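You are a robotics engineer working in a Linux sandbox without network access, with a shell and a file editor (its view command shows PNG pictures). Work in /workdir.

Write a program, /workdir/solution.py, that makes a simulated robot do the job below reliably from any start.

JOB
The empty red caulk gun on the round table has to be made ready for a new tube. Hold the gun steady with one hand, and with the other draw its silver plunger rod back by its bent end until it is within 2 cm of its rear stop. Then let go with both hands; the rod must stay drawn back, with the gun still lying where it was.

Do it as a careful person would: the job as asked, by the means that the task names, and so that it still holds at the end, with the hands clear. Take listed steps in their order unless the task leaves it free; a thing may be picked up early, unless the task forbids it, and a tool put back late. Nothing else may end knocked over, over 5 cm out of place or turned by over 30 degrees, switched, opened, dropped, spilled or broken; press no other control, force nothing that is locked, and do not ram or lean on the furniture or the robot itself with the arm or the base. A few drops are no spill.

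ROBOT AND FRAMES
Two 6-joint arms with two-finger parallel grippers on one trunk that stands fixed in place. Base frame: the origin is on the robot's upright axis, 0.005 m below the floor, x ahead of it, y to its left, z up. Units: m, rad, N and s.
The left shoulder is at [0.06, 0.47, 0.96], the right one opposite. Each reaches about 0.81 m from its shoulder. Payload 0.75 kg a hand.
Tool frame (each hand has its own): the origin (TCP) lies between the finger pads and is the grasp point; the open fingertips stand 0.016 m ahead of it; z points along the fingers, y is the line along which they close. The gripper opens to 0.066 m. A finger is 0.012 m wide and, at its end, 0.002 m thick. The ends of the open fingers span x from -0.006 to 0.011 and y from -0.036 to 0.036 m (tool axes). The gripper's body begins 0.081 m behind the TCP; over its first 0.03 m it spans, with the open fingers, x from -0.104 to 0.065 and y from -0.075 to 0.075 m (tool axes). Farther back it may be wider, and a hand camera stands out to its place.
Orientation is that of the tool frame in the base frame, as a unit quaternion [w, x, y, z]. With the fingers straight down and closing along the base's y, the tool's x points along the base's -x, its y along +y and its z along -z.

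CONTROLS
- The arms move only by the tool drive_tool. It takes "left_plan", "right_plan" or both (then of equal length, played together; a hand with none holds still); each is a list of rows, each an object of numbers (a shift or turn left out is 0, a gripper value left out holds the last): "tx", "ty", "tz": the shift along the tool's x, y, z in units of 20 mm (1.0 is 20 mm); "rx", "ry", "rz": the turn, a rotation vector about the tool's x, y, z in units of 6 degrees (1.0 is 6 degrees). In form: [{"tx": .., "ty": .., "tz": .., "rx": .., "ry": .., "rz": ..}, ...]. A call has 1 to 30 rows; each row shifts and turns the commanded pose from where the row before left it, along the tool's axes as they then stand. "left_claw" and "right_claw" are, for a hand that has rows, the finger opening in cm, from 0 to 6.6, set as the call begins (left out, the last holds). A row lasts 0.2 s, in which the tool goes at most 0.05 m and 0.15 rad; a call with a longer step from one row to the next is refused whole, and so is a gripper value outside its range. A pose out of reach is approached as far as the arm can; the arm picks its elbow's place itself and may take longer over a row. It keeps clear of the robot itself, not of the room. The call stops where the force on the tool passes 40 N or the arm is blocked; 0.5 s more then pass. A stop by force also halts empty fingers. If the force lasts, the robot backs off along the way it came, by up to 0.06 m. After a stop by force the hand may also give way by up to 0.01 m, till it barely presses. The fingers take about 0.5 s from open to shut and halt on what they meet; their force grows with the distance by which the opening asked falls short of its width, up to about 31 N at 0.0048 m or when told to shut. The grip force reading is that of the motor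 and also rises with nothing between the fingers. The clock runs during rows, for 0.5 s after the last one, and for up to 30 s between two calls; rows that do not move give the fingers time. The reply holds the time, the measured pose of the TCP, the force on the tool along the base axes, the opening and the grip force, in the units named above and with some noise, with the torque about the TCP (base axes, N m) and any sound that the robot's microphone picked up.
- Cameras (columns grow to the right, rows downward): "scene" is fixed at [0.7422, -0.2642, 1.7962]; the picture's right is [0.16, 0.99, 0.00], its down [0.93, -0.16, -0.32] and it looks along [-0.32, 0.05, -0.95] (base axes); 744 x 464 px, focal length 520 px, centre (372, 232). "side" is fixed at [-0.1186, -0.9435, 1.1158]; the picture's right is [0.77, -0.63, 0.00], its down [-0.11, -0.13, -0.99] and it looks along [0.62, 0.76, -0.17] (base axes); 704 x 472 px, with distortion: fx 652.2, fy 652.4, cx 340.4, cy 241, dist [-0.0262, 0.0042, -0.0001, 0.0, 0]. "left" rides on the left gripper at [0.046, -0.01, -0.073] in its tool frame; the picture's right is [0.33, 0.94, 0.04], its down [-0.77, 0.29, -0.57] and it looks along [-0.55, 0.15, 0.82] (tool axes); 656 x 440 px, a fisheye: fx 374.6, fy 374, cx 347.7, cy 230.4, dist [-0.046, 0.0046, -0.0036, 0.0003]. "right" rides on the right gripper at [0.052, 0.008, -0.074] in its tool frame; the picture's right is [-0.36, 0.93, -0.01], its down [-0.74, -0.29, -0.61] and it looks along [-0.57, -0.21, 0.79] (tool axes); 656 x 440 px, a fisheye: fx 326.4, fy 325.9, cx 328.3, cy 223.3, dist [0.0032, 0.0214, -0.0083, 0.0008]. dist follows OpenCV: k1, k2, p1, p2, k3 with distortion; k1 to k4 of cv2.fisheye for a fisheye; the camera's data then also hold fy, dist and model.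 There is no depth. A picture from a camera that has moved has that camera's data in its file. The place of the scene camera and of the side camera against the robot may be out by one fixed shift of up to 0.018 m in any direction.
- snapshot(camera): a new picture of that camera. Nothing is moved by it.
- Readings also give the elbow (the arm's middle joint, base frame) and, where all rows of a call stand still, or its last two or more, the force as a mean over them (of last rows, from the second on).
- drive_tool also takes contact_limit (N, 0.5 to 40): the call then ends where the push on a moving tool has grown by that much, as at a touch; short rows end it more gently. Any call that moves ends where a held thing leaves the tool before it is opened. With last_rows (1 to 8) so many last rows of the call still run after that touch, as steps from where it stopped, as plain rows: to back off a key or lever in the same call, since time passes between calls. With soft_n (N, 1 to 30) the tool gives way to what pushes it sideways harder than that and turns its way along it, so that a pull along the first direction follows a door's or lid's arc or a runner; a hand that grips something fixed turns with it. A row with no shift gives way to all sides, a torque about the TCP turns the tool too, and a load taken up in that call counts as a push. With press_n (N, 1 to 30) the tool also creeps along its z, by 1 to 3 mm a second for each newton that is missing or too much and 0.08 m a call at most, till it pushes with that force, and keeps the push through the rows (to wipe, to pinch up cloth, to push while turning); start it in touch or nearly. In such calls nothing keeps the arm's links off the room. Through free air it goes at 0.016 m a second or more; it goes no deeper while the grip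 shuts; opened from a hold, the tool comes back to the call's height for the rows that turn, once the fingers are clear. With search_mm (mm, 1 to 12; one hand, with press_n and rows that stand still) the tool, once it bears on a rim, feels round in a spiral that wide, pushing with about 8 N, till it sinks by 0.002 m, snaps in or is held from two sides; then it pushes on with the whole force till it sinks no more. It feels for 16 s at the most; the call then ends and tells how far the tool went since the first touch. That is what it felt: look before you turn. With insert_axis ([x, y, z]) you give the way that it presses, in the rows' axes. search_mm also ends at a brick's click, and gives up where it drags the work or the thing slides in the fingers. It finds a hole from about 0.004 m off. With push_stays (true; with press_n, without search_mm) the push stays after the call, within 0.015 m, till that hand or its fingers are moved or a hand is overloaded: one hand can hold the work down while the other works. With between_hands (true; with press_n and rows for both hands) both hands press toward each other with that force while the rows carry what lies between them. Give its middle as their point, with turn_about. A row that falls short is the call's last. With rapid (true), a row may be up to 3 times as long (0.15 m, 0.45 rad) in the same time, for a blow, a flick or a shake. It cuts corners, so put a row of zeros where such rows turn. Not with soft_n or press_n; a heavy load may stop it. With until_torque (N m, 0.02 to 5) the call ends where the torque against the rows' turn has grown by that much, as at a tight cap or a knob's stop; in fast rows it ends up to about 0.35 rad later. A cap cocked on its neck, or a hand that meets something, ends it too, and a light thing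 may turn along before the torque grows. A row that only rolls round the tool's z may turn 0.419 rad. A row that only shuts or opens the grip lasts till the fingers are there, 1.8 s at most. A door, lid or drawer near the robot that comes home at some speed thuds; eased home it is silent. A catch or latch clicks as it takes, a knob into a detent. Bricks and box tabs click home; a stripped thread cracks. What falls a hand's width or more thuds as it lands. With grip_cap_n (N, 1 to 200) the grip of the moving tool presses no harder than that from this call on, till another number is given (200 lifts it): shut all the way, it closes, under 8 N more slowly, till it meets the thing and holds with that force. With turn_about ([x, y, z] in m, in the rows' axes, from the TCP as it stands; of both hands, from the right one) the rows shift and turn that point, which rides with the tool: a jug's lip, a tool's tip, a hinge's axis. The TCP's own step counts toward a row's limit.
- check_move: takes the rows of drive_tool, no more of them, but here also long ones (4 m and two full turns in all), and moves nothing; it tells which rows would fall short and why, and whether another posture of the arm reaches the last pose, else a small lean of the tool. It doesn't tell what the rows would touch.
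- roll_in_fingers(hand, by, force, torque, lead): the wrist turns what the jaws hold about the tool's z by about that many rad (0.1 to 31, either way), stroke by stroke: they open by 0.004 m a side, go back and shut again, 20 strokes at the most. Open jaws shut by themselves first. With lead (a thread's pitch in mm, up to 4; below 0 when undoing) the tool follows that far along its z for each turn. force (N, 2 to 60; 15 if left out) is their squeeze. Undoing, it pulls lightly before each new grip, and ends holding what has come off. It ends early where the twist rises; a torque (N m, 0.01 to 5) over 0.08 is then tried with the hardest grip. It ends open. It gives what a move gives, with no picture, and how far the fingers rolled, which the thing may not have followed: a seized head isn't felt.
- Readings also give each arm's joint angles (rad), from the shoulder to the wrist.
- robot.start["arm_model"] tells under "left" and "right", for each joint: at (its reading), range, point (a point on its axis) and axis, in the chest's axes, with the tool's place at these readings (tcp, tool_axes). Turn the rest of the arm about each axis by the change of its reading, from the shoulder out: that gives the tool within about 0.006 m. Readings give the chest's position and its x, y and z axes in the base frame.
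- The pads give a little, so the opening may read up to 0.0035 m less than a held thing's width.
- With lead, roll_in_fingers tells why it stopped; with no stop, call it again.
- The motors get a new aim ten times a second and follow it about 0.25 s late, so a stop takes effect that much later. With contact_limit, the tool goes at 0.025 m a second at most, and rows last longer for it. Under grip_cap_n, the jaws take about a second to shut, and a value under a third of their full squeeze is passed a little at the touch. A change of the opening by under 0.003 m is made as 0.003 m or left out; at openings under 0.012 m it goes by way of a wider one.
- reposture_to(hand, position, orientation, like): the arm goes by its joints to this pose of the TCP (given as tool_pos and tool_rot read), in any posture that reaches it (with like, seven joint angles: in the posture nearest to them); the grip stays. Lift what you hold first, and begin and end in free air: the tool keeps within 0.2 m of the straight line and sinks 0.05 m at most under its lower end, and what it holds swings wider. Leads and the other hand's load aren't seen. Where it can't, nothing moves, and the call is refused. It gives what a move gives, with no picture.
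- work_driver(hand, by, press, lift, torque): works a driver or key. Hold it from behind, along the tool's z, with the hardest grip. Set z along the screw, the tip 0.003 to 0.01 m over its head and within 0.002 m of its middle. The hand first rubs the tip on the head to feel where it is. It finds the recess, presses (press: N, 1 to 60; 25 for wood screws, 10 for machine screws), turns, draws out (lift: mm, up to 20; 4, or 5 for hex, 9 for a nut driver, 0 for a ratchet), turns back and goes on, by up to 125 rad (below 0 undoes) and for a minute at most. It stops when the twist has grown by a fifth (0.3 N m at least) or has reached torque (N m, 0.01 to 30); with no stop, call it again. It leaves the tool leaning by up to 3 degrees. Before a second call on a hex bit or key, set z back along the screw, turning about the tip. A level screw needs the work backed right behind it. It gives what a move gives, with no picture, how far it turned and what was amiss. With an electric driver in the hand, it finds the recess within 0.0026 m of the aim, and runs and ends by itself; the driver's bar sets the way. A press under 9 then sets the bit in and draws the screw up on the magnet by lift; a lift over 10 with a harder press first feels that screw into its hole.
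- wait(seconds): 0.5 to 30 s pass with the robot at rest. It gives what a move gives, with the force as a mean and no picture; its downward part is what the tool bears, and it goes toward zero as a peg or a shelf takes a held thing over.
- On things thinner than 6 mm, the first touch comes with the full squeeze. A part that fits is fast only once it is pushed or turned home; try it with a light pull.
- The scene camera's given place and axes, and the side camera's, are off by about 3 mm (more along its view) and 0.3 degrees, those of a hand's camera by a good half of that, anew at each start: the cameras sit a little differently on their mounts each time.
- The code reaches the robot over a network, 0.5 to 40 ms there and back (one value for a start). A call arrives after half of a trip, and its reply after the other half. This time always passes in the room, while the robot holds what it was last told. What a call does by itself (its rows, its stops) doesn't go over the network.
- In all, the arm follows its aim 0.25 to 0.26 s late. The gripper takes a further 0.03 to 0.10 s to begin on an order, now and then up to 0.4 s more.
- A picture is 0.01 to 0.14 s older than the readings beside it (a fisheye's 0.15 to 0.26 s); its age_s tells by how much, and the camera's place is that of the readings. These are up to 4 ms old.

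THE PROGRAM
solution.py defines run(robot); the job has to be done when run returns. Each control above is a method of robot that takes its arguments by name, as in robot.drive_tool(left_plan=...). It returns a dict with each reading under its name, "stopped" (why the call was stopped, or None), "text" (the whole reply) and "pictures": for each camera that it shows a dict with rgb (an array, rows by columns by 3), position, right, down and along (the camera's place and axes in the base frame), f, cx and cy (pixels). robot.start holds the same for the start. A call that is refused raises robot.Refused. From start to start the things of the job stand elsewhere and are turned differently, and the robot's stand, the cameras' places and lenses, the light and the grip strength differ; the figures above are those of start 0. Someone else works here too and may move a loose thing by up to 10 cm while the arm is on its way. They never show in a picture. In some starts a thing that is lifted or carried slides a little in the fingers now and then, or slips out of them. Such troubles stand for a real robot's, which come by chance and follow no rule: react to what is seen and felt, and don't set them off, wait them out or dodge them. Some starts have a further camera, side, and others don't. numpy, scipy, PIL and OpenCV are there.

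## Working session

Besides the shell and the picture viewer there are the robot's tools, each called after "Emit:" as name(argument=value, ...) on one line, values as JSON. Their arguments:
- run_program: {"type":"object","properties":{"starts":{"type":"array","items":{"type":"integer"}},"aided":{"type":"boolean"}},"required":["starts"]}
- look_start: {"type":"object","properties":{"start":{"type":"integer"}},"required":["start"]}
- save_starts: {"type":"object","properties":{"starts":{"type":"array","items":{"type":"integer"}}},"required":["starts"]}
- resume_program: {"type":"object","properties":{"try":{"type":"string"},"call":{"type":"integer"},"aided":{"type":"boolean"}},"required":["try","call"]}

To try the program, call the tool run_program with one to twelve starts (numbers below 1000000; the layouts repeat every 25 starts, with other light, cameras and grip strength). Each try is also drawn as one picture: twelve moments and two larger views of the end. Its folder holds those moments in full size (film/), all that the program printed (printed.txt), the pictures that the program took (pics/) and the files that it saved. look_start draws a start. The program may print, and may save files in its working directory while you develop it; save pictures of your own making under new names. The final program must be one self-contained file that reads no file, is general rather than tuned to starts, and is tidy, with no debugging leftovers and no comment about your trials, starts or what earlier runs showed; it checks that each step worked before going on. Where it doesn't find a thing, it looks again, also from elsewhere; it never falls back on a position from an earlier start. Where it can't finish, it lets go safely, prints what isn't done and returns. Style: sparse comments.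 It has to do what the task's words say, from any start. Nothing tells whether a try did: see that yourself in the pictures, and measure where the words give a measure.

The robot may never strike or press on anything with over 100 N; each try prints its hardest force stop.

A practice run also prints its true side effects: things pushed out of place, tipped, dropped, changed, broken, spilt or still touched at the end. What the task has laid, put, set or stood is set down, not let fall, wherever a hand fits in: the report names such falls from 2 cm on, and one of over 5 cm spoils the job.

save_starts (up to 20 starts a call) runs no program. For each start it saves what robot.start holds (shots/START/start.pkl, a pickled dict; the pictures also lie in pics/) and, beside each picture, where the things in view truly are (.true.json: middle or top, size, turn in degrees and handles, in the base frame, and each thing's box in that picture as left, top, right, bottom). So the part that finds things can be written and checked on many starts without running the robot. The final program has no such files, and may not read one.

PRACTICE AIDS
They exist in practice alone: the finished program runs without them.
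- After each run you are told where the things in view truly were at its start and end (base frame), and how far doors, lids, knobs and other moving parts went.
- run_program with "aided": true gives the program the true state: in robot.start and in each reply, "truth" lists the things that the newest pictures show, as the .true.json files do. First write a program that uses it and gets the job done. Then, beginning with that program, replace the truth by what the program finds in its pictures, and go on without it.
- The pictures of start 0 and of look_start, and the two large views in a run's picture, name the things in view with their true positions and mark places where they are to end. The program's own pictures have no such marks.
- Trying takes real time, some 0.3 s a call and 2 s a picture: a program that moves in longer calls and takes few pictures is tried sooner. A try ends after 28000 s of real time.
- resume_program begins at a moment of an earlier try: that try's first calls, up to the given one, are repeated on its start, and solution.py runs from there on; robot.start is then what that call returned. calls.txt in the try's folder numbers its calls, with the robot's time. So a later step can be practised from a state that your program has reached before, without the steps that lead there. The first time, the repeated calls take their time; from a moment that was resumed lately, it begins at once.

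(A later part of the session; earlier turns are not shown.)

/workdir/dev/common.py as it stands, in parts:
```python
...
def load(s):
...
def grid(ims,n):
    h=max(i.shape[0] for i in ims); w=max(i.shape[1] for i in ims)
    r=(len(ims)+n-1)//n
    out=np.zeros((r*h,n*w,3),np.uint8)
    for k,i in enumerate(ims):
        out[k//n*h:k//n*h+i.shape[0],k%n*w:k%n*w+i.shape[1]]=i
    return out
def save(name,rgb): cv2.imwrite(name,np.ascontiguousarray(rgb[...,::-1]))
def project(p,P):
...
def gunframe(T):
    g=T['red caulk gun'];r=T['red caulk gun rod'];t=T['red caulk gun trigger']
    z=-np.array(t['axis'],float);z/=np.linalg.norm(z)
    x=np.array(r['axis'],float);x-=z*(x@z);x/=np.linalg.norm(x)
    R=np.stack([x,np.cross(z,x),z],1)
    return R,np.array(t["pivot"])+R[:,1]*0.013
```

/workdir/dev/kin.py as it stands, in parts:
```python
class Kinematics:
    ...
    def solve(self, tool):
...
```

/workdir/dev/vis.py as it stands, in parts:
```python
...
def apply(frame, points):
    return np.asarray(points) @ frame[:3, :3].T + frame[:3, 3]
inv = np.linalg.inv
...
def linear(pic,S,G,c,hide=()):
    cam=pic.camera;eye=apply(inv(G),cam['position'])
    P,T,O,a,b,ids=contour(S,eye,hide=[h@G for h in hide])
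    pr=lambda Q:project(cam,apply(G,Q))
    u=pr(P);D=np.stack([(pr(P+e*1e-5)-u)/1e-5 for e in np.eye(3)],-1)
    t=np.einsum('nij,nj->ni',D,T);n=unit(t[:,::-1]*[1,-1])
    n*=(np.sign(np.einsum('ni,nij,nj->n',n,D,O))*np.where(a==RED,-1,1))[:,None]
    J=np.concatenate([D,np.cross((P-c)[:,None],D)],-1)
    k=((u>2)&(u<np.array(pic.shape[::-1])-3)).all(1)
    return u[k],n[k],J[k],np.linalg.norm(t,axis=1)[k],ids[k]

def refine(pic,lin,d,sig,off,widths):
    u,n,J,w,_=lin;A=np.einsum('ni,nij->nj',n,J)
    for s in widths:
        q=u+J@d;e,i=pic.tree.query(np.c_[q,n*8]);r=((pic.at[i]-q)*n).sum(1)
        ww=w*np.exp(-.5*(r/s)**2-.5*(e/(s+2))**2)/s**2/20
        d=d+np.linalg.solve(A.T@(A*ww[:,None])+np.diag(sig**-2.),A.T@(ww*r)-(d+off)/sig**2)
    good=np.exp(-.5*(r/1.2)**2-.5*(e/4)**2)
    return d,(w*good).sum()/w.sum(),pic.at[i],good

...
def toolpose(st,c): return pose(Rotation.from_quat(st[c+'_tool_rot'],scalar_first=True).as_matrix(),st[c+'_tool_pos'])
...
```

Emit:
run_program(starts=[1,2], aided=true)

```text
start 1: the program ran to its end; ended at 39 s after 39 calls; force stops 0; side effects: none; picture: runs/004_start1/film.png
truly, at the start (base frame, m): red caulk gun middle [0.526, -0.086, 0.759], turned -35.0 degrees; red caulk gun rod middle [0.507, -0.021, 0.759], slid to 0.12 (shut 0.0, open 0.16); red caulk gun trigger middle [0.447, -0.064, 0.759], turned to -0.0 degrees (shut 0.0, open 24.0); rag bundle middle [0.666, 0.168, 0.813]; trash bag roll middle [0.682, 0.07, 0.808], turned -90.0 degrees; rag box middle [0.677, 0.12, 0.795], turned -90.0 degrees
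truly, at the end (base frame, m): red caulk gun middle [0.526, -0.086, 0.759], turned -35.0 degrees; red caulk gun rod middle [0.507, -0.021, 0.759], slid to 0.12 (shut 0.0, open 0.16); lid middle [0.744, -0.347, 0.953], turned -12.0 degrees; rag bundle middle [0.666, 0.168, 0.813]; motor oil bottle middle [0.744, -0.347, 0.845], turned -12.0 degrees; tape measure middle [0.6, -0.347, 0.747], turned -50.0 degrees; rag box middle [0.677, 0.12, 0.795], turned -90.0 degrees; trash bag roll middle [0.682, 0.07, 0.808], turned -90.0 degrees; chuck key middle [0.703, -0.261, 0.737], turned 150.0 degrees; silicone tube middle [0.83, -0.194, 0.872], turned -37.0 degrees; service leaflet middle [0.728, -0.367, 0.73], its own corners [[0.662, -0.265, 0.73], [0.609, -0.394, 0.73], [0.794, -0.47, 0.73], [0.847, -0.34, 0.729]], 100% lying open; red caulk gun trigger middle [0.447, -0.064, 0.759], turned to -0.0 degrees (shut 0.0, open 24.0)
truly, parts that move: red caulk gun rod slides from 0 (shut) to 160 (open) mm: 120 at the start, 120 to 120 on the way, 120 at the end; red caulk gun trigger turns from 0 (shut) to 24 (open) degrees: -0 at the start, -0 to -0 on the way, -0 at the end
.  -9.  -0.  -9.  -0.] [  0.   1. -17.] None 24.4
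left [ -34.   77. -183. -127.  113.    2.] [  4.  14. -16. -19.   9.   6.] [-3. -0.  2.] None 25.4
left [ -7.   1.  47.  42. -45.  17.] [  3. -17.   4.  -2.  -8.   2.] [ 2.  0. -8.] None 26.1
left [ 30.  -3.   9. -44. -14. -28.] [ 11. -26.   3. -21.  -6.  -1.] [  3.   1. -13.] None 26.8
left [ -2. -21.  80.  -2. -56.   9.] [  3. -25.   3. -10.  -5.   9.] [  2.  -1. -12.] None 27.6
left [  0. -37.  24. -10.   7.   0.] [  9. -31.  14. -14.  -4.   5.] [  5.   0. -10.] None 28.4
left [  4.   4. -14. -19. -17.  77.] [  8.  12.  -9. -14.  -4.  13.] [-3.  3.  2.] None 29.1
short
left [ -54.  539. -958.   26.  424.  -61.] [nan nan nan nan nan nan] [-215.    2.  -43.] None 30.5
: [[1.0, 0.0, 0.0], [0.0, 1.0, 0.0], [0.0, 0.0, 1.0]] ['stopped', 'text', 'time_s', 'left_tool_pos', 'left_tool_rot', 'left_ft_force', 'left_torque', 'left_width', 'left_finger_force', 'left_joint angles', 'left_elbow', 'left hand out of reach, approached as far as the arm can', 'right_tool_pos', 'right_tool_rot', 'right_ft_force', 'right_torque', 'right_width', 'right_finger_force', 'right_joint angles', 'right_elbow', "left joints allow a turn about the tool's z of", 'chest position', 'chest axes', 'truth', 'pictures']
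left [ 0.  0. -8.  0.  2.  0.] [nan nan nan nan nan nan] [-214.    1.  -40.] None 31.2
left [  71. -534.  940.  -31. -379.   68.] [nan nan nan nan nan nan] [-210.   -2.  -55.] None 32.7
left [ -8.  -3. -17.   1.  -4. -39.] [ -6.  22. -18.   4.   1. -10.] [-6.  1.  5.] None 33.4
touch
left [ 0.  0.  0. -1. -1. -3.] [-119.  -31.   58.   59.  -19. -127.] [ -6. -49.   5.] stopped in row 1 (left hand): the force on the tool changed by as much as was asked; the commanded pose now lies on the row's line, as far along as the tool got 34.1
: [[1.0, 0.0, 0.0], [0.0, 1.0, 0.0], [0.0, 0.0, 1.0]]
stopped in row 1 (left hand): the force on the tool changed by as much as was asked; the commanded pose now lies on the row's line, as far along as the tool got
left [0. 0. 0. 0. 0. 0.] [-119.  -31.   58.   59.  -19. -127.] [ -6. -49.   5.] None 34.8
left [   0.   35. -229.    0.  183.    0.] [-119.  -23.   54.   57.  -13. -120.] [ -8. -48.   8.] None 35.7
rep
left [ 0.  0.  3.  0. -2.  0.] [ -4. -18.  -2.   2.  -3.  -0.] [  1.  -1. -10.] None 37.4
left [   0.   36. -229.    0.  183.    0.] [ -4.  -2. -22.   3.  11.  -4.] [-0. -1. -8.] None 38.4
left [   0.  -10.  222.    0. -178.    0.] [ -4. -44.   5.   2.  -8.  -0.] [  4.  -2. -22.] None 39.3

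start 2: the program ran to its end; ended at 40 s after 39 calls; force stops 0; side effects: none; picture: runs/004_start2/film.png
truly, at the start (base frame, m): red caulk gun middle [0.592, -0.026, 0.763], turned -40.0 degrees; red caulk gun rod middle [0.578, 0.04, 0.763], slid to 0.12 (shut 0.0, open 0.16); red caulk gun trigger middle [0.515, 0.002, 0.763], turned to -0.0 degrees (shut 0.0, open 24.0); rag bundle middle [0.685, 0.24, 0.816]
truly, at the end (base frame, m): red caulk gun middle [0.592, -0.026, 0.763], turned -40.0 degrees; red caulk gun rod middle [0.578, 0.04, 0.763], slid to 0.12 (shut 0.0, open 0.16); rag bundle middle [0.685, 0.24, 0.816]; lid middle [0.856, -0.252, 0.956], turned -2.0 degrees; rag box middle [0.704, 0.195, 0.797], turned -80.0 degrees; trash bag roll middle [0.718, 0.147, 0.81], turned -79.0 degrees; tape measure middle [0.714, -0.278, 0.751], turned -40.0 degrees; motor oil bottle middle [0.856, -0.252, 0.848], turned -2.0 degrees; red caulk gun trigger middle [0.515, 0.002, 0.763], turned to -0.0 degrees (shut 0.0, open 24.0)
truly, parts that move: red caulk gun rod slides from 0 (shut) to 160 (open) mm: 120 at the start, 120 to 120 on the way, 120 at the end; red caulk gun trigger turns from 0 (shut) to 24 (open) degrees: -0 at the start, -0 to -0 on the way, -0 at the end
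-1.  -6. -12.   5.] [  3.   1. -18.] None 25.2
left [ -30.   75. -183. -137.  112.    5.] [  4.   8.  -9. -16.   7.   8.] [-1. -1.  1.] None 26.1
left [ -7.   3.  47.  46. -45.  16.] [  3. -24.  11.  -2.  -9.   5.] [ 4.  0. -9.] None 26.8
left [ 28.  -3.   9. -46. -16. -28.] [ 14. -34.  10. -20.  -6.   2.] [  6.   1. -15.] None 27.5
left [ -5. -21.  84.   4. -56.   7.] [  8. -33.   7. -14.  -5.  14.] [  4.  -0. -14.] None 28.2
left [  2. -46.  31. -11.   5.   1.] [ 13. -29.  11. -17.  -2.   9.] [  6.   1. -12.] None 28.9
left [  5.   0.  -9. -22. -17.  86.] [ 10.  17. -18. -15.  -2.   8.] [-4.  4.  1.] None 29.6
short
left [ -52.  550. -975.   28.  429.  -70.] [nan nan nan nan nan nan] [-214.    1.  -44.] None 31.0
: [[1.0, 0.0, 0.0], [0.0, 1.0, 0.0], [0.0, 0.0, 1.0]] ['stopped', 'text', 'time_s', 'left_tool_pos', 'left_tool_rot', 'left_ft_force', 'left_torque', 'left_width', 'left_finger_force', 'left_joint angles', 'left_elbow', 'left hand out of reach, approached as far as the arm can', 'right_tool_pos', 'right_tool_rot', 'right_ft_force', 'right_torque', 'right_width', 'right_finger_force', 'right_joint angles', 'right_elbow', "left joints allow a turn about the tool's z of", 'chest position', 'chest axes', 'truth', 'pictures']
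left [  0.   4. -12.   0.   4.   0.] [nan nan nan nan nan nan] [-214.    1.  -42.] None 31.7
left [  64. -540.  939.  -30. -375.   63.] [nan nan nan nan nan nan] [-208.   -1.  -51.] None 33.1
left [  2.  -3.  14.  -3. -25. -28.] [ -8.  19. -36.   5.  13. -12.] [-6. -1. -3.] None 33.8
touch
left [-2.  0.  0.  0. -3. -5.] [-120.  -35.   40.   58.   -5. -126.] [ -5. -50.  -3.] stopped in row 1 (left hand): the force on the tool changed by as much as was asked; the commanded pose now lies on the row's line, as far along as the tool got 34.7
: [[1.0, 0.0, 0.0], [0.0, 1.0, 0.0], [0.0, 0.0, 1.0]]
stopped in row 1 (left hand): the force on the tool changed by as much as was asked; the commanded pose now lies on the row's line, as far along as the tool got
left [0. 0. 0. 0. 0. 0.] [-120.  -35.   40.   58.   -5. -126.] [ -5. -50.  -3.] None 35.4
left [   0.   28. -224.    0.  186.   -2.] [-120.  -19.   31.   57.   -2. -118.] [ -9. -49.   2.] None 36.3
rep
left [-2.  0.  4.  0. -4.  0.] [ -3. -12.  -1.   5.  -6.  -7.] [ 0. -1. -7.] None 38.0
left [   2.   40. -227.    0.  182.   -4.] [ -5.  -0. -23.   6.   9.  -7.] [-1. -1. -8.] None 38.9
left [   0.   -8.  227.    0. -182.    2.] [ -5. -44.  -1.   5.  -6.  -5.] [  4.  -3. -24.] None 39.8
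```

```bash
cd /workdir/runs && head -15 004_start1/printed.txt; head -14 004_start2/printed.txt; sed -n 28,34p 004_start1/calls.txt | cut -c1-200
```

```text
right [-599.   22. -129.   51. -377. -958.] [  2.  17. -22.  -7.  -3.  -4.] [-6. -1. -1.] None 2.5
right [-19. -43. 108.  82.  16. 131.] [  5. -25.   1.  -8.  -0.  10.] [  4.   1. -12.] None 3.6
right [ 164.   35.  -40. -438.   31.  173.] [ 10.  11. -13. -20.   5.   8.] [-2. -2.  1.] None 4.8
right [-179.  237. -445.  380.  196. -237.] [  1.  14. -22.   2.   9.  -1.] [-2. -2.  0.] None 5.9
right [  45. -277.  488.  -14. -293.   94.] [  9. -30.  12. -16.  -9.   9.] [  5.  -0. -11.] None 6.8
right [  77.  139. -249. -181.  120.  -12.] [  8.  18. -24. -18.  10.  -0.] [-3. -2.  0.] None 7.8
right [-122.   93. -243.  120.  136. -210.] [  3.  14. -25.  -5.  14.  -5.] [-2. -1. -0.] None 8.7
right [ 96. -25.  37. 126.  31. 211.] [  5. -28.   4.   0.   4.   5.] [  7.  -1. -13.] None 9.8
right [ -34. -110.  314.  -68. -204.  -57.] [  4. -33.  15. -13. -11.  -1.] [  4.   3. -12.] None 10.7
right [  4.  -1.   3. -75. -17.  -7.] [  8.   0.  -7. -16.  -4.  -1.] [-1. -1. -3.] None 11.5
right [ 14. -13.  54.  10. -65. -19.] [ 11. -33.  10. -11.  -8.   4.] [  5.  -1. -13.] None 12.2
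right [ -9. -10.  -3.  51.  60.  19.] [  1. -29. -10.  -3.   5.   5.] [  3.   1. -19.] None 13.0
right [-10. -18.  14.   2. -44. -44.] [  3. -26.   3. -14.  -5.   3.] [  3.   2. -12.] None 13.7
right [  3.  25. -51. -25.  63.  44.] [ 10.  11. -13. -15.   6.  13.] [-1. -2.  2.] None 14.4
left [-615.  132. -529.  106.  -64. -794.] [  7.   9.  -8. -10.  -1.   0.] [-2.  3.  2.] None 17.2
right [ 934.  178. -497.   33. -176.  565.] [ -5.  13. -22.  12.  -8.  -2.] [-5. -2. -3.] None 3.6
right [ -9. -45. 101.  69.  15. 145.] [-11. -27.   8.  24.  -4.  -3.] [  3.   2. -11.] None 4.5
right [ 159.   38.  -26. -429.   30.  170.] [ -2.   7. -19.   3.   2.  -1.] [-3. -1. -3.] None 5.6
right [-180.  243. -458.  382.  199. -243.] [ -9.   3. -15.  22.   3.  -5.] [-1. -0. -4.] None 6.7
right [  49. -283.  496.  -24. -297.  103.] [ -5. -35.  11.  15. -11.  -3.] [  4.   1. -15.] None 7.7
right [  75.  148. -253. -180.  122.  -14.] [ -5.   4. -22.  12.   6. -11.] [-2. -1. -5.] None 8.6
right [-119.   86. -244.  122.  140. -218.] [-13.   7. -21.  23.   6.  -7.] [-2.  2. -3.] None 9.5
right [ 93. -23.  31. 131.  35. 216.] [ -8. -37.  14.  23.  -8.  -2.] [  6.   2. -16.] None 10.7
right [ -30. -115.  323.  -71. -213.  -50.] [-12. -36.  16.  13. -14. -15.] [  3.   5. -14.] None 11.6
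right [  2.  -4.  -5. -77.  -5. -13.] [ -6.  -0.   1.  12. -19.  -9.] [-3.  0. -1.] None 12.3
right [ 16. -12.  57.   9. -70. -12.] [ -6. -34.  15.  17. -18. -11.] [  4.   1. -14.] None 13.0
right [-9. -7. -8. 55. 65. 14.] [-15. -34.   0.  22. -10.  -6.] [  2.   4. -18.] None 14.0
right [-11. -12.   7.  -1. -44. -40.] [-13. -36.  20.  14. -19. -11.] [  3.   5. -13.] None 14.7
right [  4.  23. -32. -28.  45.  45.] [ -6.   3. -15.  16.  10.  -3.] [-1.  0. -3.] None 15.4
28 29.1 s drive_tool
29 30.5 s drive_tool
30 31.2 s drive_tool
31 32.7 s drive_tool
32 33.4 s drive_tool
33 34.1 s drive_tool
34 34.8 s drive_tool
```

```bash
cd /workdir/dev && cat > t3.py <<'EOF'
from common import *
from vis import *
import itertools
B=[((-.035,.035),(-.075,.075),(-.115,-.081)),((-.04,.04),(-.04,.04),(-.23,-.115)),((-.104,-.035),(-.027,.027),(-.15,-.081)),((.035,.07),(-.032,.032),(-.1,-.065))]
ims=[]
for s,c,h in [(0,'side','right'),(0,'side','left'),(5,'scene','left'),(16,'scene','left'),(18,'scene','left'),(2,'side','right'),(11,'side','right'),(10,'scene','left')]:
    st,T=load(s);p=st['pictures'][c];tp=toolpose(st,h)
    P=apply(tp,[0,0,-.1]);cc=project(p,P);w=int(p['f']*.33/np.linalg.norm(P-p['position']))
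    im=cv2.resize(cv2.getRectSubPix(p['rgb'],(w,w),tuple(cc)),(400,400),interpolation=cv2.INTER_CUBIC)
    im=(255*(im/255)**.6).astype(np.uint8)
    parts=[list(itertools.product(*b)) for b in B]+[[(x,s*(.033+y),z) for z,xs,ys in[(.016,(-.006,.008),(0,.003)),(-.04,(-.016,.016),(0,.03)),(-.081,(-.016,.016),(0,.03))] for x in xs for y in ys] for s in(1,-1)]
    for b in parts:
        u=(project(p,apply(tp,b))-cc)*400/w+200
        cv2.polylines(im,[cv2.convexHull(u.astype(np.int32))],True,(0,255,0))
    ims.append(im)
save('m0.png',grid(ims,4))
st,T=load(19);print({k:(v['centre'],v.get('size'),v.get('yaw')) for k,v in T.items()})
EOF
python3 t3.py
```

```text
{'red caulk gun': ([0.564, 0.011, 0.767], [0.304, 0.147, 0.06], 130.0), 'red caulk gun rod': ([0.566, -0.056, 0.767], None, None), 'tape measure': ([0.655, -0.279, 0.754], [0.071, 0.065, 0.035], -45.0), 'rag bundle': ([0.672, 0.239, 0.82], None, None), 'trash bag roll': ([0.698, 0.142, 0.817], [0.099, 0.104, 0.157], -85.0), 'lid': ([0.798, -0.266, 0.963], [0.037, 0.037, 0.023], -7.0), 'rag box': ([0.688, 0.193, 0.804], [0.236, 0.134, 0.134], -85.0), 'red caulk gun trigger': ([0.635, -0.031, 0.767], None, None), 'motor oil bottle': ([0.798, -0.266, 0.854], [0.109, 0.065, 0.234], -7.0), 'chuck key': ([0.75, -0.184, 0.745], [0.085, 0.024, 0.016], 155.0), 'service leaflet': ([0.784, -0.288, 0.737], None, None)}
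```

View /workdir/dev/m0.png

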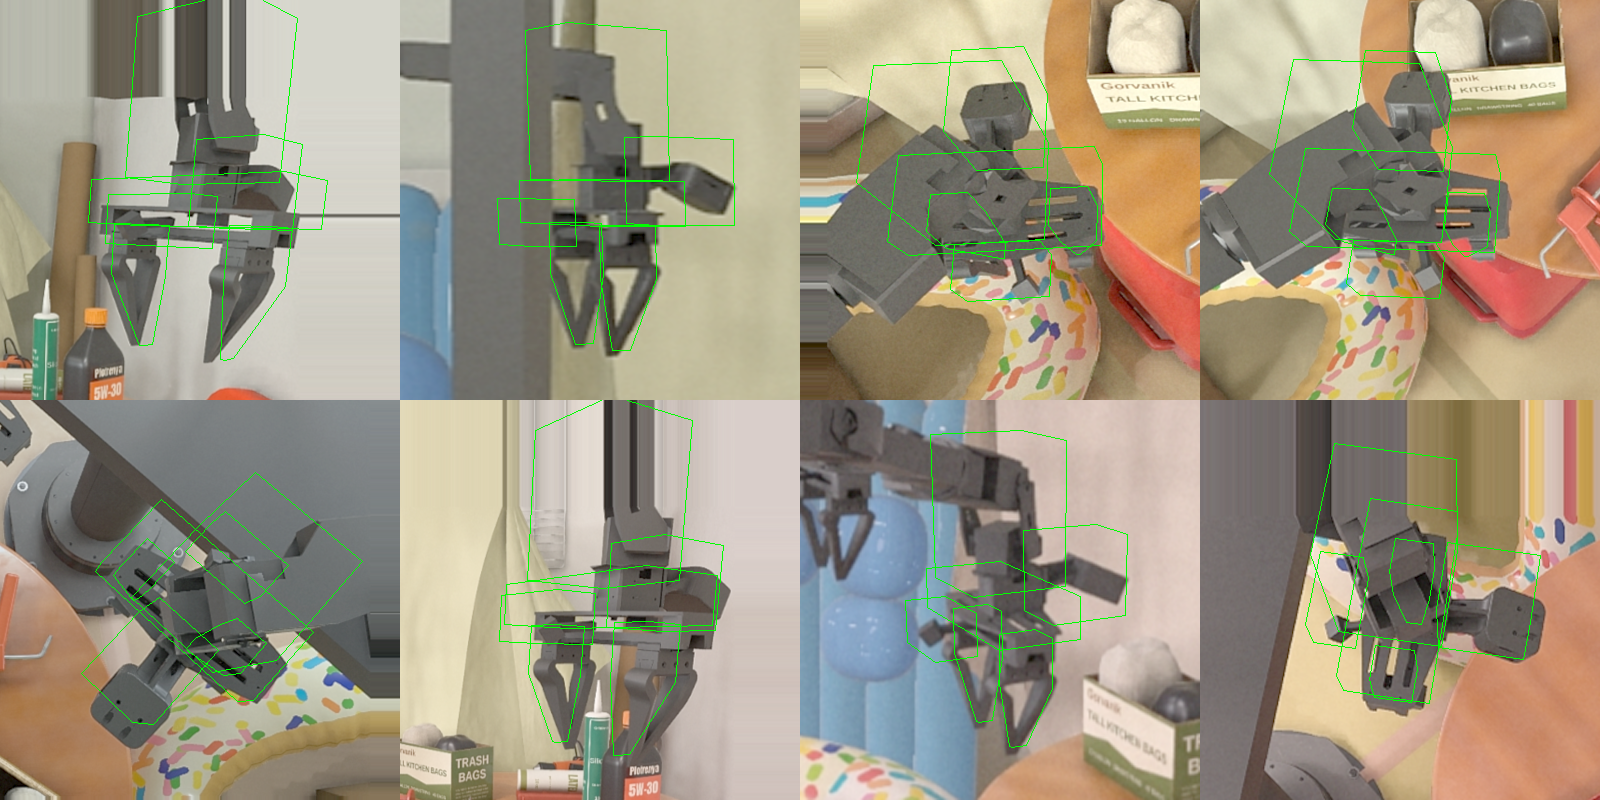

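```bash
mkdir -p /workdir/dev/src && cd /workdir/dev/src && cat > 1_geometry.py <<'EOF'
"""Hold the caulk gun with one hand and draw its plunger rod back with the other."""
import copy
import itertools
from dataclasses import dataclass, replace

import cv2
import numpy as np
from numpy.linalg import inv, norm
from scipy.spatial import ConvexHull, cKDTree
from scipy.spatial.transform import Rotation

X, Y, Z = np.eye(3)
NOTHING, RED, STEEL, ROBOT = range(4)


class Setback(Exception):
    """A step did not work out."""


# ---------------------------------------------------------------- geometry

def unit(v):
    v = np.asarray(v, float)
    return v / (norm(v, axis=-1, keepdims=True) + 1e-12)


def turn(vector):
    return Rotation.from_rotvec(vector).as_matrix()


def turn_vector(frame):
    return Rotation.from_matrix(frame[:3, :3]).as_rotvec()


def pose(axes, origin):
    frame = np.eye(4)
    frame[:3, :3], frame[:3, 3] = axes, origin
    return frame


def shift(vector):
    return pose(np.eye(3), vector)


def turn_about(point, vector):
    axes = turn(vector)
    return pose(axes, point - axes @ point)


def apply(frame, points):
    return np.asarray(points) @ frame[:3, :3].T + frame[:3, 3]


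class Solid:
    """A convex body; each edge lists its two corners and its two faces."""

    def __init__(self, corners, material):
        self.corners, self.material = np.array(corners, float), material
        hull = ConvexHull(self.corners)
        self.planes, face = np.unique(hull.equations.round(6) + 0.0, axis=0, return_inverse=True)
        face = face.ravel()
        self.edges = np.array([(*np.delete(hull.simplices[i], k), face[i], face[j])
                               for (i, k), j in np.ndenumerate(hull.neighbors) if face[i] < face[j]])

    def moved(self, frame):
        other = copy.copy(self)
        other.corners, other.planes = apply(frame, self.corners), self.planes @ inv(frame)
        return other


def prism(start, end, section, material):
    axis = unit(np.subtract(end, start))
    side = unit(np.cross(Z, axis))
    ring = np.asarray(section) @ [side, np.cross(axis, side)]
    return Solid(np.vstack([start + ring, end + ring]), material)


def block(xs, ys, zs, material):
    return Solid(list(itertools.product(xs, ys, zs)), material)


def rectangle(width, height):
    return np.array(list(itertools.product((-0.5, 0.5), repeat=2))) * [width, height]


def circle(radius, sides):
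    angles = np.arange(sides) * 2 * np.pi / sides
    return radius * np.c_[np.cos(angles), np.sin(angles)]


def first_hit(solids, eye, rays):
    """Index of the solid that each ray meets first, or -1."""
    depth, index = np.full(len(rays), np.inf), np.full(len(rays), -1)
    for i, solid in enumerate(solids):
        slope = solid.planes[:, :3] @ rays.T + 1e-15
        t = -(solid.planes @ np.r_[eye, 1])[:, None] / slope
        enter, leave = np.where(slope < 0, t, 0).max(0), np.where(slope > 0, t, np.inf).min(0)
        hit = (enter < leave) & (enter < depth)
        depth[hit], index[hit] = enter[hit], i
    return index


def along_edges(solid, edges, spacing):
    """Points spread over edges, with the piece of edge each stands for and its edge."""
    start = solid.corners[edges[:, 0]]
    span = solid.corners[edges[:, 1]] - start
    count = np.ceil(norm(span, axis=1) / spacing).astype(int)
    i = np.repeat(np.arange(len(edges)), count)
    piece = span[i] / count[i, None]
    place = np.arange(len(i)) - (np.cumsum(count) - count)[i] + 0.5
    return start[i] + piece * place[:, None], piece, edges[i]


def wireframe(solids):
    return np.vstack([np.vstack([s.corners, along_edges(s, s.edges, 0.025)[0]]) for s in solids])


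def gap(solids, points):
    return min((s.planes[:, :3] @ points.T + s.planes[:, 3:]).max(0).min() for s in solids)


# ---------------------------------------------------------------- the gun's shape
# Gun frame: x along the rod toward the nozzle, z out of the open cradle, the handle on the -y side.

AXIS_HEIGHT = 0.030
ROD_TRAVEL = 0.16
HANDLE_ROOT, HANDLE_END = np.array([[-0.021, -0.012, 0], [-0.0453, -0.113, 0]])
HOOK_BEND, HOOK_TIP = np.array([[-0.2002, 0, 0], [-0.2156, -0.0277, 0]])
DISC_X, PLATE_X, PLUNGER_X = 0.0153, 0.2453, 0.019


def cradle():
    angles = np.linspace(-1.34, 1.34, 7)
    spokes = np.c_[np.sin(angles), -np.cos(angles)]
    return [prism(X * DISC_X, X * PLATE_X, [r * s for r in (0.0253, 0.0283) for s in pair], RED)
            for pair in zip(spokes, spokes[1:])]


BODY = [
    block((-0.030, 0.013), (-0.017, 0.017), (-0.0105, 0.0105), RED),
    prism(X * (DISC_X - 0.0025), X * (DISC_X + 0.0025), circle(0.0283, 24), RED),
    prism(HANDLE_ROOT, HANDLE_END, rectangle(0.0184, 0.0166), RED),
    prism([-0.0419, -0.099, -0.015], [-0.0448, -0.111, -0.015], rectangle(0.0124, 0.030), RED),  # foot
    prism([0.0044, -0.0231, 0], [0.0339, -0.1181, 0], rectangle(0.0072, 0.0132), RED),  # trigger
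    *(block((PLATE_X - 0.0017, PLATE_X + 0.0017), ys, (-AXIS_HEIGHT, top), RED)
      for ys, top in [((0.0106, 0.028), 0.018), ((-0.028, -0.0106), 0.018), ((-0.0106, 0.0106), -0.0136)]),
    *cradle(),
]
ROD_AT_STOP = [
    prism(HOOK_BEND, X * PLUNGER_X, circle(0.0029, 10), STEEL),
    prism(HOOK_BEND, HOOK_TIP, circle(0.0029, 10), STEEL),
    prism(X * (PLUNGER_X - 0.0012), X * (PLUNGER_X + 0.0012), circle(0.0188, 20), STEEL),
]


@dataclass
class Gun:
    frame: np.ndarray
    rod: float  # distance of the rod from its rear stop
    match: float = 0.0  # share of the outline that the picture bears out

    def solids(self):
        return BODY + [s.moved(shift(X * self.rod)) for s in ROD_AT_STOP]

    def changed(self, step, centre):
        return Gun(self.frame @ shift(step[:3]) @ turn_about(centre, step[3:6]), self.rod + step[6])

    def distance(self, other):
        marks = [X * 0, X * PLATE_X, HANDLE_END]
        return norm((apply(self.frame, marks) - apply(other.frame, marks))[:, :2], axis=1).max()


EOF
cat > 2_vision.py <<'EOF'
# ---------------------------------------------------------------- vision

DIRECTIONS = 16
GOOD_MATCH = 0.45
SEARCH_X, SEARCH_Y = (0.15, 1.05), (-0.65, 0.65)
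SEARCH_HEIGHTS = (0.70, 0.74, 0.78, 0.82)
SEARCH_CELL = 0.004


def project(camera, points):
    d = points - np.asarray(camera["position"])
    x, y, z = (d @ np.asarray(camera[key]) for key in ("right", "down", "along"))
    k = camera.get("dist")
    if camera.get("model") == "fisheye":
        r = np.hypot(x, y) + 1e-12
        angle = np.arctan2(r, z)
        scale = angle * np.polyval([*k[::-1], 1], np.minimum(angle, 1.4) ** 2) / r
        a, b = x * scale, y * scale
    else:
        a, b = x / np.maximum(z, 1e-3), y / np.maximum(z, 1e-3)
        if k is not None:
            r2 = np.minimum(a * a + b * b, 2)
            scale = 1 + r2 * (k[0] + r2 * (k[1] + r2 * k[4]))
            a, b = (a * scale + 2 * k[2] * a * b + k[3] * (r2 + 2 * a * a),
                    b * scale + k[2] * (r2 + 2 * b * b) + 2 * k[3] * a * b)
    return np.stack([camera["cx"] + camera["f"] * a, camera["cy"] + camera.get("fy", camera["f"]) * b], -1)


def edge_points(image, floor):
    """Sub-pixel edge points and the direction in which the image rises there."""
    gx, gy = (cv2.Sobel(image, cv2.CV_32F, *order, scale=1 / 8) for order in ((1, 0), (0, 1)))
    size = np.hypot(gx, gy) + 1e-9
    gx, gy = gx / size, gy / size
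    v, u = np.indices(image.shape, np.float32)
    ahead, behind = (cv2.remap(size, u + s * gx, v + s * gy, cv2.INTER_LINEAR, borderValue=9) for s in (1, -1))
    keep = (size > floor) & (size > ahead) & (size >= behind) & (size > 0.3 * cv2.dilate(size, np.ones((7, 7))))
    rise = np.c_[gx[keep], gy[keep]]
    offset = 0.5 * (ahead - behind)[keep] / (2 * size - ahead - behind + 1e-9)[keep]
    return np.c_[u[keep], v[keep]] + rise * offset.clip(-0.5, 0.5)[:, None], rise


def direction_bin(vectors, bias=0.0):
    angle = np.arctan2(vectors[:, 1], vectors[:, 0])
    return np.round(angle * DIRECTIONS / (2 * np.pi) + bias).astype(int) % DIRECTIONS


class Picture:
    """A camera picture reduced to edges that point toward red and away from bright steel."""

    def __init__(self, camera, screens=()):
        self.camera, self.screens = camera, screens
        self.eye = np.asarray(camera["position"], float)
        self.colour = np.log(cv2.GaussianBlur(np.float32(camera["rgb"]), (0, 0), 1.0) + 12)
        self.size = np.array(self.colour.shape[1::-1])
        points, normals = edge_points(self.colour @ np.float32([1, -1.4, 0.4]), 0.016)
        glints, rise = edge_points(self.colour.mean(2), 0.04)
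        grey = np.ptp(self.colour[self.cells(glints + 1.5 * rise)], axis=1) < 0.3
        if len(points):
            grey &= cKDTree(points).query(glints)[0] > 1.5
        self.points, normals = np.r_[points, glints[grey]], np.r_[normals, -rise[grey]]
        if not len(self.points):
            raise Setback("a picture is blank")
        self.tree = cKDTree(np.c_[self.points, 8 * normals])
        blank = np.ones((DIRECTIONS, *self.size[::-1]), np.uint8)
        for bias in (-0.5, 0.5):
            blank[(direction_bin(normals, bias), *self.cells(self.points))] = 0
        self.distance = np.array([cv2.distanceTransform(b, cv2.DIST_L2, 3) for b in blank]).clip(0, 99)

    def cells(self, pixels):
        index = np.round(pixels.clip(0, self.size - 1)).astype(int)
        return index[..., 1], index[..., 0]

    def shows(self, pixels):
        return ((pixels > 2) & (pixels < self.size - 3)).all(-1)

    def agreement(self, pixels, normals, tolerance):
        """Offsets to the nearest like edges, and how far each is to be believed."""
        away, nearest = self.tree.query(np.c_[pixels, 8 * normals])
        offset = ((self.points[nearest] - pixels) * normals).sum(1)
        return offset, np.exp(-0.5 * (offset / tolerance) ** 2 - 0.5 * (away / (tolerance + 2.5)) ** 2)


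def silhouette(solids, eye, materials=(RED, STEEL), spacing=0.004):
    """Visible points where one material ends against another or against the room."""
    parts = []
    for i, solid in enumerate(solids):
        if solid.material in materials:
            facing = solid.planes @ np.r_[eye, 1] > 0
            rim = solid.edges[facing[solid.edges[:, 2]] != facing[solid.edges[:, 3]]]
            points, pieces, edges = along_edges(solid, rim, spacing)
            parts.append((points, pieces, solid.planes[edges[:, 2:], :3].sum(1), np.full(len(points), i)))
    points, pieces, outer, owner = (np.concatenate(column) for column in zip(*parts))
    outward = unit(np.cross(pieces, points - eye))
    outward *= np.sign((outward * outer).sum(1))[:, None]
    material = np.array([s.material for s in solids] + [NOTHING])
    beyond = material[first_hit(solids, eye, points + 4e-4 * outward - eye)]
    keep = first_hit(solids, eye, points - 1e-4 * outward - eye) == owner
    keep &= (beyond != material[owner]) & (beyond != ROBOT)
    steel = material[owner] == STEEL
    redder = np.where(steel[:, None], outward, -outward)
    return points[keep], pieces[keep], redder[keep], steel[keep]


class Outline:
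    """The gun's outline in a picture, and how it moves with a shift, a turn and the rod's slide."""

    def __init__(self, picture, gun, centre=X * 0, materials=(RED, STEEL)):
        self.picture = picture
        to_gun = inv(gun.frame)
        solids = gun.solids() + [s.moved(to_gun) for s in picture.screens]
        found = silhouette(solids, apply(to_gun, picture.eye), materials)
        shown = picture.shows(project(picture.camera, apply(gun.frame, found[0])))
        points, pieces, redder, steel = (column[shown] for column in found)
        self.pixels, *beside = (project(picture.camera, apply(gun.frame, points + 1e-5 * d))
                                for d in (0, X, Y, Z))
        slope = (np.stack(beside, -1) - self.pixels[..., None]) / 1e-5
        tangents = np.einsum("nij,nj->ni", slope, pieces)
        self.lengths = norm(tangents, axis=1)
        self.normals = unit(tangents[:, ::-1] * [1, -1])
        self.normals *= np.sign(np.einsum("ni,nij,nj->n", self.normals, slope, redder))[:, None]
        self.motion = np.concatenate(
            [slope, np.cross((points - centre)[:, None], slope), slope[..., :1] * steel[:, None, None]], -1)

    def support(self, step=np.zeros(7)):
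        """Length of outline, in pixels, that lies on edges of the picture."""
        return self.picture.agreement(self.pixels + self.motion @ step, self.normals, 1.3)[1] @ self.lengths

    def refine(self, step, spread, tolerances, taken=0):
        across = np.einsum("ni,nij->nj", self.normals, self.motion)
        for tolerance in tolerances:
            offset, belief = self.picture.agreement(self.pixels + self.motion @ step, self.normals, tolerance)
            weighted = across.T * (belief * self.lengths / (20 * tolerance ** 2))
            step = step + np.linalg.solve(weighted @ across + np.diag(spread ** -2),
                                          weighted @ offset - (step + taken) / spread ** 2)
        return step


def fit(picture, gun, spread, centre=X * 0):
    """The gun that suits the picture best, within about `spread` of the given one."""
    spread = np.array(spread)
    outline = Outline(picture, gun, centre)
    if len(outline.pixels) < 20:
        return replace(gun, match=0.0)
    steps = np.random.default_rng(0).normal(size=(5000, 7)) * spread
    reach = np.clip(np.median(norm(outline.motion * spread, axis=(1, 2))) / 5, 2, 9)
    cells = picture.cells(outline.pixels + np.tensordot(steps, outline.motion, (1, 2)))
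    away = picture.distance[(direction_bin(outline.normals), *cells)]
    promising = steps[np.argsort(-np.exp(-0.5 * (away / reach) ** 2) @ outline.lengths)[:16]]
    taken = max((outline.refine(step, spread, np.geomspace(1.5 * reach, 1.5, 7)) for step in promising),
                key=outline.support)
    for tolerances in ((4, 3, 2), (2, 1.5, 1.5), (1.2, 1.2, 1.2)):
        outline = Outline(picture, gun.changed(taken, centre), centre)
        step = outline.refine(np.zeros(7), spread, tolerances, taken)
        taken = taken + step
    return replace(gun.changed(taken, centre), match=outline.support(step) / max(outline.lengths.sum(), 350))


def measure_rod(picture, gun):
    """The rod's distance from its stop, and the lead, in pixels of outline, over any other reading."""
    places = np.arange(0, ROD_TRAVEL + 0.001, 0.002)
    outlines = (Outline(picture, replace(gun, rod=place), materials=[STEEL]) for place in places)
    evidence = np.array([o.support() - 0.3 * o.lengths.sum() for o in outlines])
    best = places[evidence.argmax()]
    return best, evidence.max() - evidence[abs(places - best) > 0.011].max()


def likely_frames(picture):
    """Poses at which the gun's body, as seen from above, lies on the most edges."""
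    points, _, redder, _ = silhouette(BODY, np.array([0.1, 0, 2.0]), spacing=0.008)
    points, redder = points[abs(points[:, 2]) < 0.02] - 0.1 * X, redder[abs(points[:, 2]) < 0.02]
    grid = np.stack(np.meshgrid(np.arange(*SEARCH_X, SEARCH_CELL), np.arange(*SEARCH_Y, SEARCH_CELL), 0,
                                indexing="ij"), -1)[:, :, 0]
    rows, columns = grid.shape[:2]
    margin = int(0.22 / SEARCH_CELL)
    found = []
    for height in SEARCH_HEIGHTS:
        plane = (grid + height * Z).reshape(-1, 3)
        pixels, dx, dy = (project(picture.camera, plane + SEARCH_CELL * d) for d in (0, X, Y))
        dx, dy = dx - pixels, dy - pixels
        reach = np.maximum(np.minimum(norm(dx, axis=1), norm(dy, axis=1)), 1.5)
        nearness = []
        for nx, ny in circle(1, DIRECTIONS):
            normals = (nx * dy - ny * dx)[:, ::-1] * [-1, 1]
            away = picture.distance[(direction_bin(normals), *picture.cells(pixels))]
            near = 100 * np.exp(-0.5 * (away / reach) ** 2) * picture.shows(pixels)
            near = near.reshape(rows, columns)
            nearness.append(np.pad(np.int16(near - cv2.blur(near, (13, 13))), margin))
        for yaw in np.radians(np.arange(0, 360, 3)):
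            axes = turn(Z * yaw)
            offsets = np.round(points @ axes.T / SEARCH_CELL).astype(int) + margin
            score = sum(nearness[b][i:i + rows, j:j + columns]
                        for (i, j, _), b in zip(offsets, direction_bin(redder @ axes.T)))
            found.append((score.max(), pose(axes, plane[score.argmax()]) @ shift(-0.1 * X)))
    return [frame for _, frame in sorted(found, key=lambda entry: -entry[0])]


def find_gun(picture, tilt=0.01):
    """Search a whole picture; `tilt` is the doubt about the camera's own attitude."""
    tried, best = [], None
    for frame in likely_frames(picture):
        guess = Gun(frame, ROD_TRAVEL / 2)
        if any(guess.distance(other) < 0.03 for other in tried):
            continue
        tried.append(guess)
        gun = fit(picture, guess, [0.006, 0.006, 0.02, 0.08, tilt, 0.03, 0.03], 0.1 * X)
        if best is None or gun.match > best.match:
            best = gun
        if len(tried) == 5 or best.match > 0.6:
            break
    best.rod = measure_rod(picture, best)[0]
    best = fit(picture, best, [0.004, 0.004, 0.015, 0.08, tilt / 2, 0.01, 0.002], 0.1 * X)
    return best if best.match > GOOD_MATCH else None


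EOF
cd .. && cat src/[12]*.py > sol.py && cat > t4.py <<'EOF'
from common import *
from sol import *
import time,sys
np.set_printoptions(precision=1,suppress=True,linewidth=200)
c=sys.argv[1]
for s in eval(sys.argv[2]):
    st,T=load(s);G=pose(*gunframe(T));t=time.time()
    pic=Picture(st['pictures'][c]);g=find_gun(pic);t=time.time()-t
    if g is None: print(s,'NONE');continue
    print(s,f'{t:.1f}s m {g.match:.2f} rod {g.rod:.4f} lead {measure_rod(pic,g)[1]:.0f}',(g.frame-G)[:3,3]*1e3,np.degrees(turn_vector(inv(G)@g.frame)))
EOF
OMP_NUM_THREADS=1 python3 t4.py scene 'range(40)' > a.txt & OMP_NUM_THREADS=1 sh -c "sleep 1; cd /workdir/dev; python3 t4.py side 'range(0,40,2)'" > /workdir/dev/b.txt; wait; cat /workdir/dev/a.txt /workdir/dev/b.txt
```

```text
0 2.7s m 0.79 rod 0.1183 lead 39 [-2.6 -1.5  1.4] [ 0.2 -0.2  0.7]
1 2.2s m 0.80 rod 0.1198 lead 58 [ -4.8  14.2 -10.4] [0.8 0.2 0. ]
2 2.8s m 0.83 rod 0.1199 lead 41 [13.4 -1.7 -9.7] [ 2.3 -0.1  0.4]
3 2.3s m 0.77 rod 0.1259 lead 1 [ -1.8   4.  -44. ] [-6.9  1.5  0.5]
4 2.1s m 0.80 rod 0.1180 lead 55 [ 13.5  -5.4 -13.1] [-1.2  1.1 -0.7]
5 2.2s m 0.86 rod 0.1198 lead 83 [-15.9   4.6  -8.9] [2.5 0.3 0.1]
6 2.1s m 0.88 rod 0.1198 lead 87 [-10.8   2.6  -2.5] [ 1.1  1.2 -0.1]
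7 2.0s m 0.85 rod 0.1211 lead 77 [11.8  8.7  8.7] [-0.8  1.3  0.4]
8 2.0s m 0.77 rod 0.1201 lead 58 [-4.2 -7.9  0.3] [ 3.1 -0.  -0.2]
9 2.3s m 0.77 rod 0.1184 lead 48 [ 3.9  3.8 -3.6] [ 0.6  0.  -0.2]
10 2.1s m 0.82 rod 0.1195 lead 51 [-0.6 -9.4  0.6] [ 1.2  0.1 -0.6]
11 2.1s m 0.91 rod 0.1202 lead 92 [-4.1 -1.8  0. ] [ 2.3  0.  -0.3]
12 2.2s m 0.79 rod 0.1193 lead 56 [-11.3  -6.5  -0.2] [ 0.4 -0.   0.4]
13 2.0s m 0.90 rod 0.1202 lead 79 [-4.2 -1.5 -2.3] [ 0.8  0.  -0.4]
14 1.9s m 0.79 rod 0.1176 lead 30 [-0.3 -9.6 -1.2] [-2.3  0.1  0. ]
15 1.9s m 0.86 rod 0.1199 lead 66 [-5.2  7.8 -2.6] [ 1.   0.  -0.1]
16 1.9s m 0.88 rod 0.1211 lead 63 [-8.1 -9.5 11.8] [-0.8  1.2  0.4]
17 2.1s m 0.90 rod 0.1195 lead 72 [ 3.  -4.8  0.3] [ 0.2  0.1 -0.2]
18 2.1s m 0.90 rod 0.1204 lead 91 [3.1 5.3 1. ] [2.3 0.1 0. ]
19 2.0s m 0.79 rod 0.1200 lead 84 [-10.9  -4.2 -20.9] [-0.4 -0.  -0.2]
20 2.0s m 0.87 rod 0.1200 lead 77 [-10.6  -2.    9. ] [2.8 0.2 0.6]
21 2.0s m 0.75 rod 0.1182 lead 43 [-13.8   0.8   0.3] [-1.1 -0.1 -0.1]
22 2.3s m 0.83 rod 0.1200 lead 51 [4.4 8.7 6.9] [1.1 0.  0.1]
23 2.8s m 0.80 rod 0.1219 lead 56 [ 1.   3.3 -9.6] [-2.1  0.1  0.2]
24 2.2s m 0.85 rod 0.1201 lead 57 [-14.4  -7.3 -12.7] [ 2.   0.1 -0.2]
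25 1.8s m 0.78 rod 0.1199 lead 51 [-6.4 -7.7  0.7] [ 2.7 -0.2  0.3]
26 2.1s m 0.85 rod 0.1182 lead 63 [-8.5  4.9  0.7] [ 0.9  0.1 -0.1]
27 1.9s m 0.82 rod 0.1203 lead 67 [ 7.3 -7.4  5.6] [ 2.6 -0.   0.5]
28 2.0s m 0.80 rod 0.1197 lead 72 [ 2.6  9.  -2.2] [-5.9  1.4  0.2]
29 2.3s m 0.86 rod 0.1201 lead 88 [-11.5   3.    1. ] [-0.5  1.  -0.3]
30 1.9s m 0.86 rod 0.1200 lead 71 [-10.9   7.7  -0.8] [ 1.6  0.1 -0.4]
31 1.8s m 0.85 rod 0.1195 lead 67 [  2.3   8.4 -10.8] [ 0.7  1.2 -0.5]
32 2.1s m 0.85 rod 0.1215 lead 54 [-9.4 13.5 17.7] [-2.8  1.5  0.2]
33 2.0s m 0.80 rod 0.1185 lead 76 [-8.3 -1.7  0.5] [ 1.9 -0.2  0.5]
34 2.1s m 0.78 rod 0.1183 lead 37 [ 8.1  5.8 -4.3] [ 0.9  0.1 -0.1]
35 2.0s m 0.88 rod 0.1197 lead 82 [ 6.8 11.   2.7] [-0.6  0.1 -0.5]
36 2.1s m 0.84 rod 0.1200 lead 72 [-4.1  1.5 -1.2] [0.1 0.1 0.4]
37 2.1s m 0.81 rod 0.1205 lead 68 [-3.3 -9.6  7.3] [1.8 0.1 0. ]
38 2.0s m 0.87 rod 0.1200 lead 88 [ 4.1  7.4 -3.5] [ 1.8  0.1 -0.3]
39 2.0s m 0.80 rod 0.1196 lead 56 [-3.6 -4.9 13.9] [-0.4  0.   0.3]
0 NONE
2 NONE
4 NONE
6 NONE
8 2.4s m 0.87 rod 0.1199 lead 59 [-6.4 -6.5 -6. ] [ 0.4 -0.1 -0.1]
10 2.0s m 0.76 rod 0.1163 lead 10 [-13.7  -9.9 -10.3] [0.6 0.9 0.1]
12 1.9s m 0.73 rod 0.1196 lead 38 [-11.2  -1.5  -9.8] [-0.5  0.7 -0.2]
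14 2.4s m 0.52 rod 0.1240 lead 8 [-35.4 -16.9 -17.9] [ 0.7 -0.2  0.4]
16 2.0s m 0.75 rod 0.1179 lead 62 [-7.4 -3.4 -7. ] [-1.1  0.6 -0.8]
18 NONE
20 1.9s m 0.75 rod 0.1218 lead 15 [ 1.9  5.6 -9.5] [1.3 0.3 0. ]
22 1.9s m 0.61 rod 0.1203 lead 71 [13.   8.9 -1.5] [ 1.   0.2 -0.2]
24 2.2s m 0.87 rod 0.1199 lead 50 [-10.  -14.1  -4.8] [ 0.2 -0.1 -0.4]
26 2.3s m 0.84 rod 0.1173 lead 37 [-7.5  2.7 -4.1] [ 0.6 -0.  -0.1]
28 NONE
30 NONE
32 2.7s m 0.57 rod 0.0942 lead 9 [-32.9 -14.  -41.7] [-4.3  1.1 -0.7]
34 NONE
36 NONE
38 1.9s m 0.76 rod 0.1201 lead 49 [12.5  9.8 -1.2] [ 1.7 -0.1  0.4]
```

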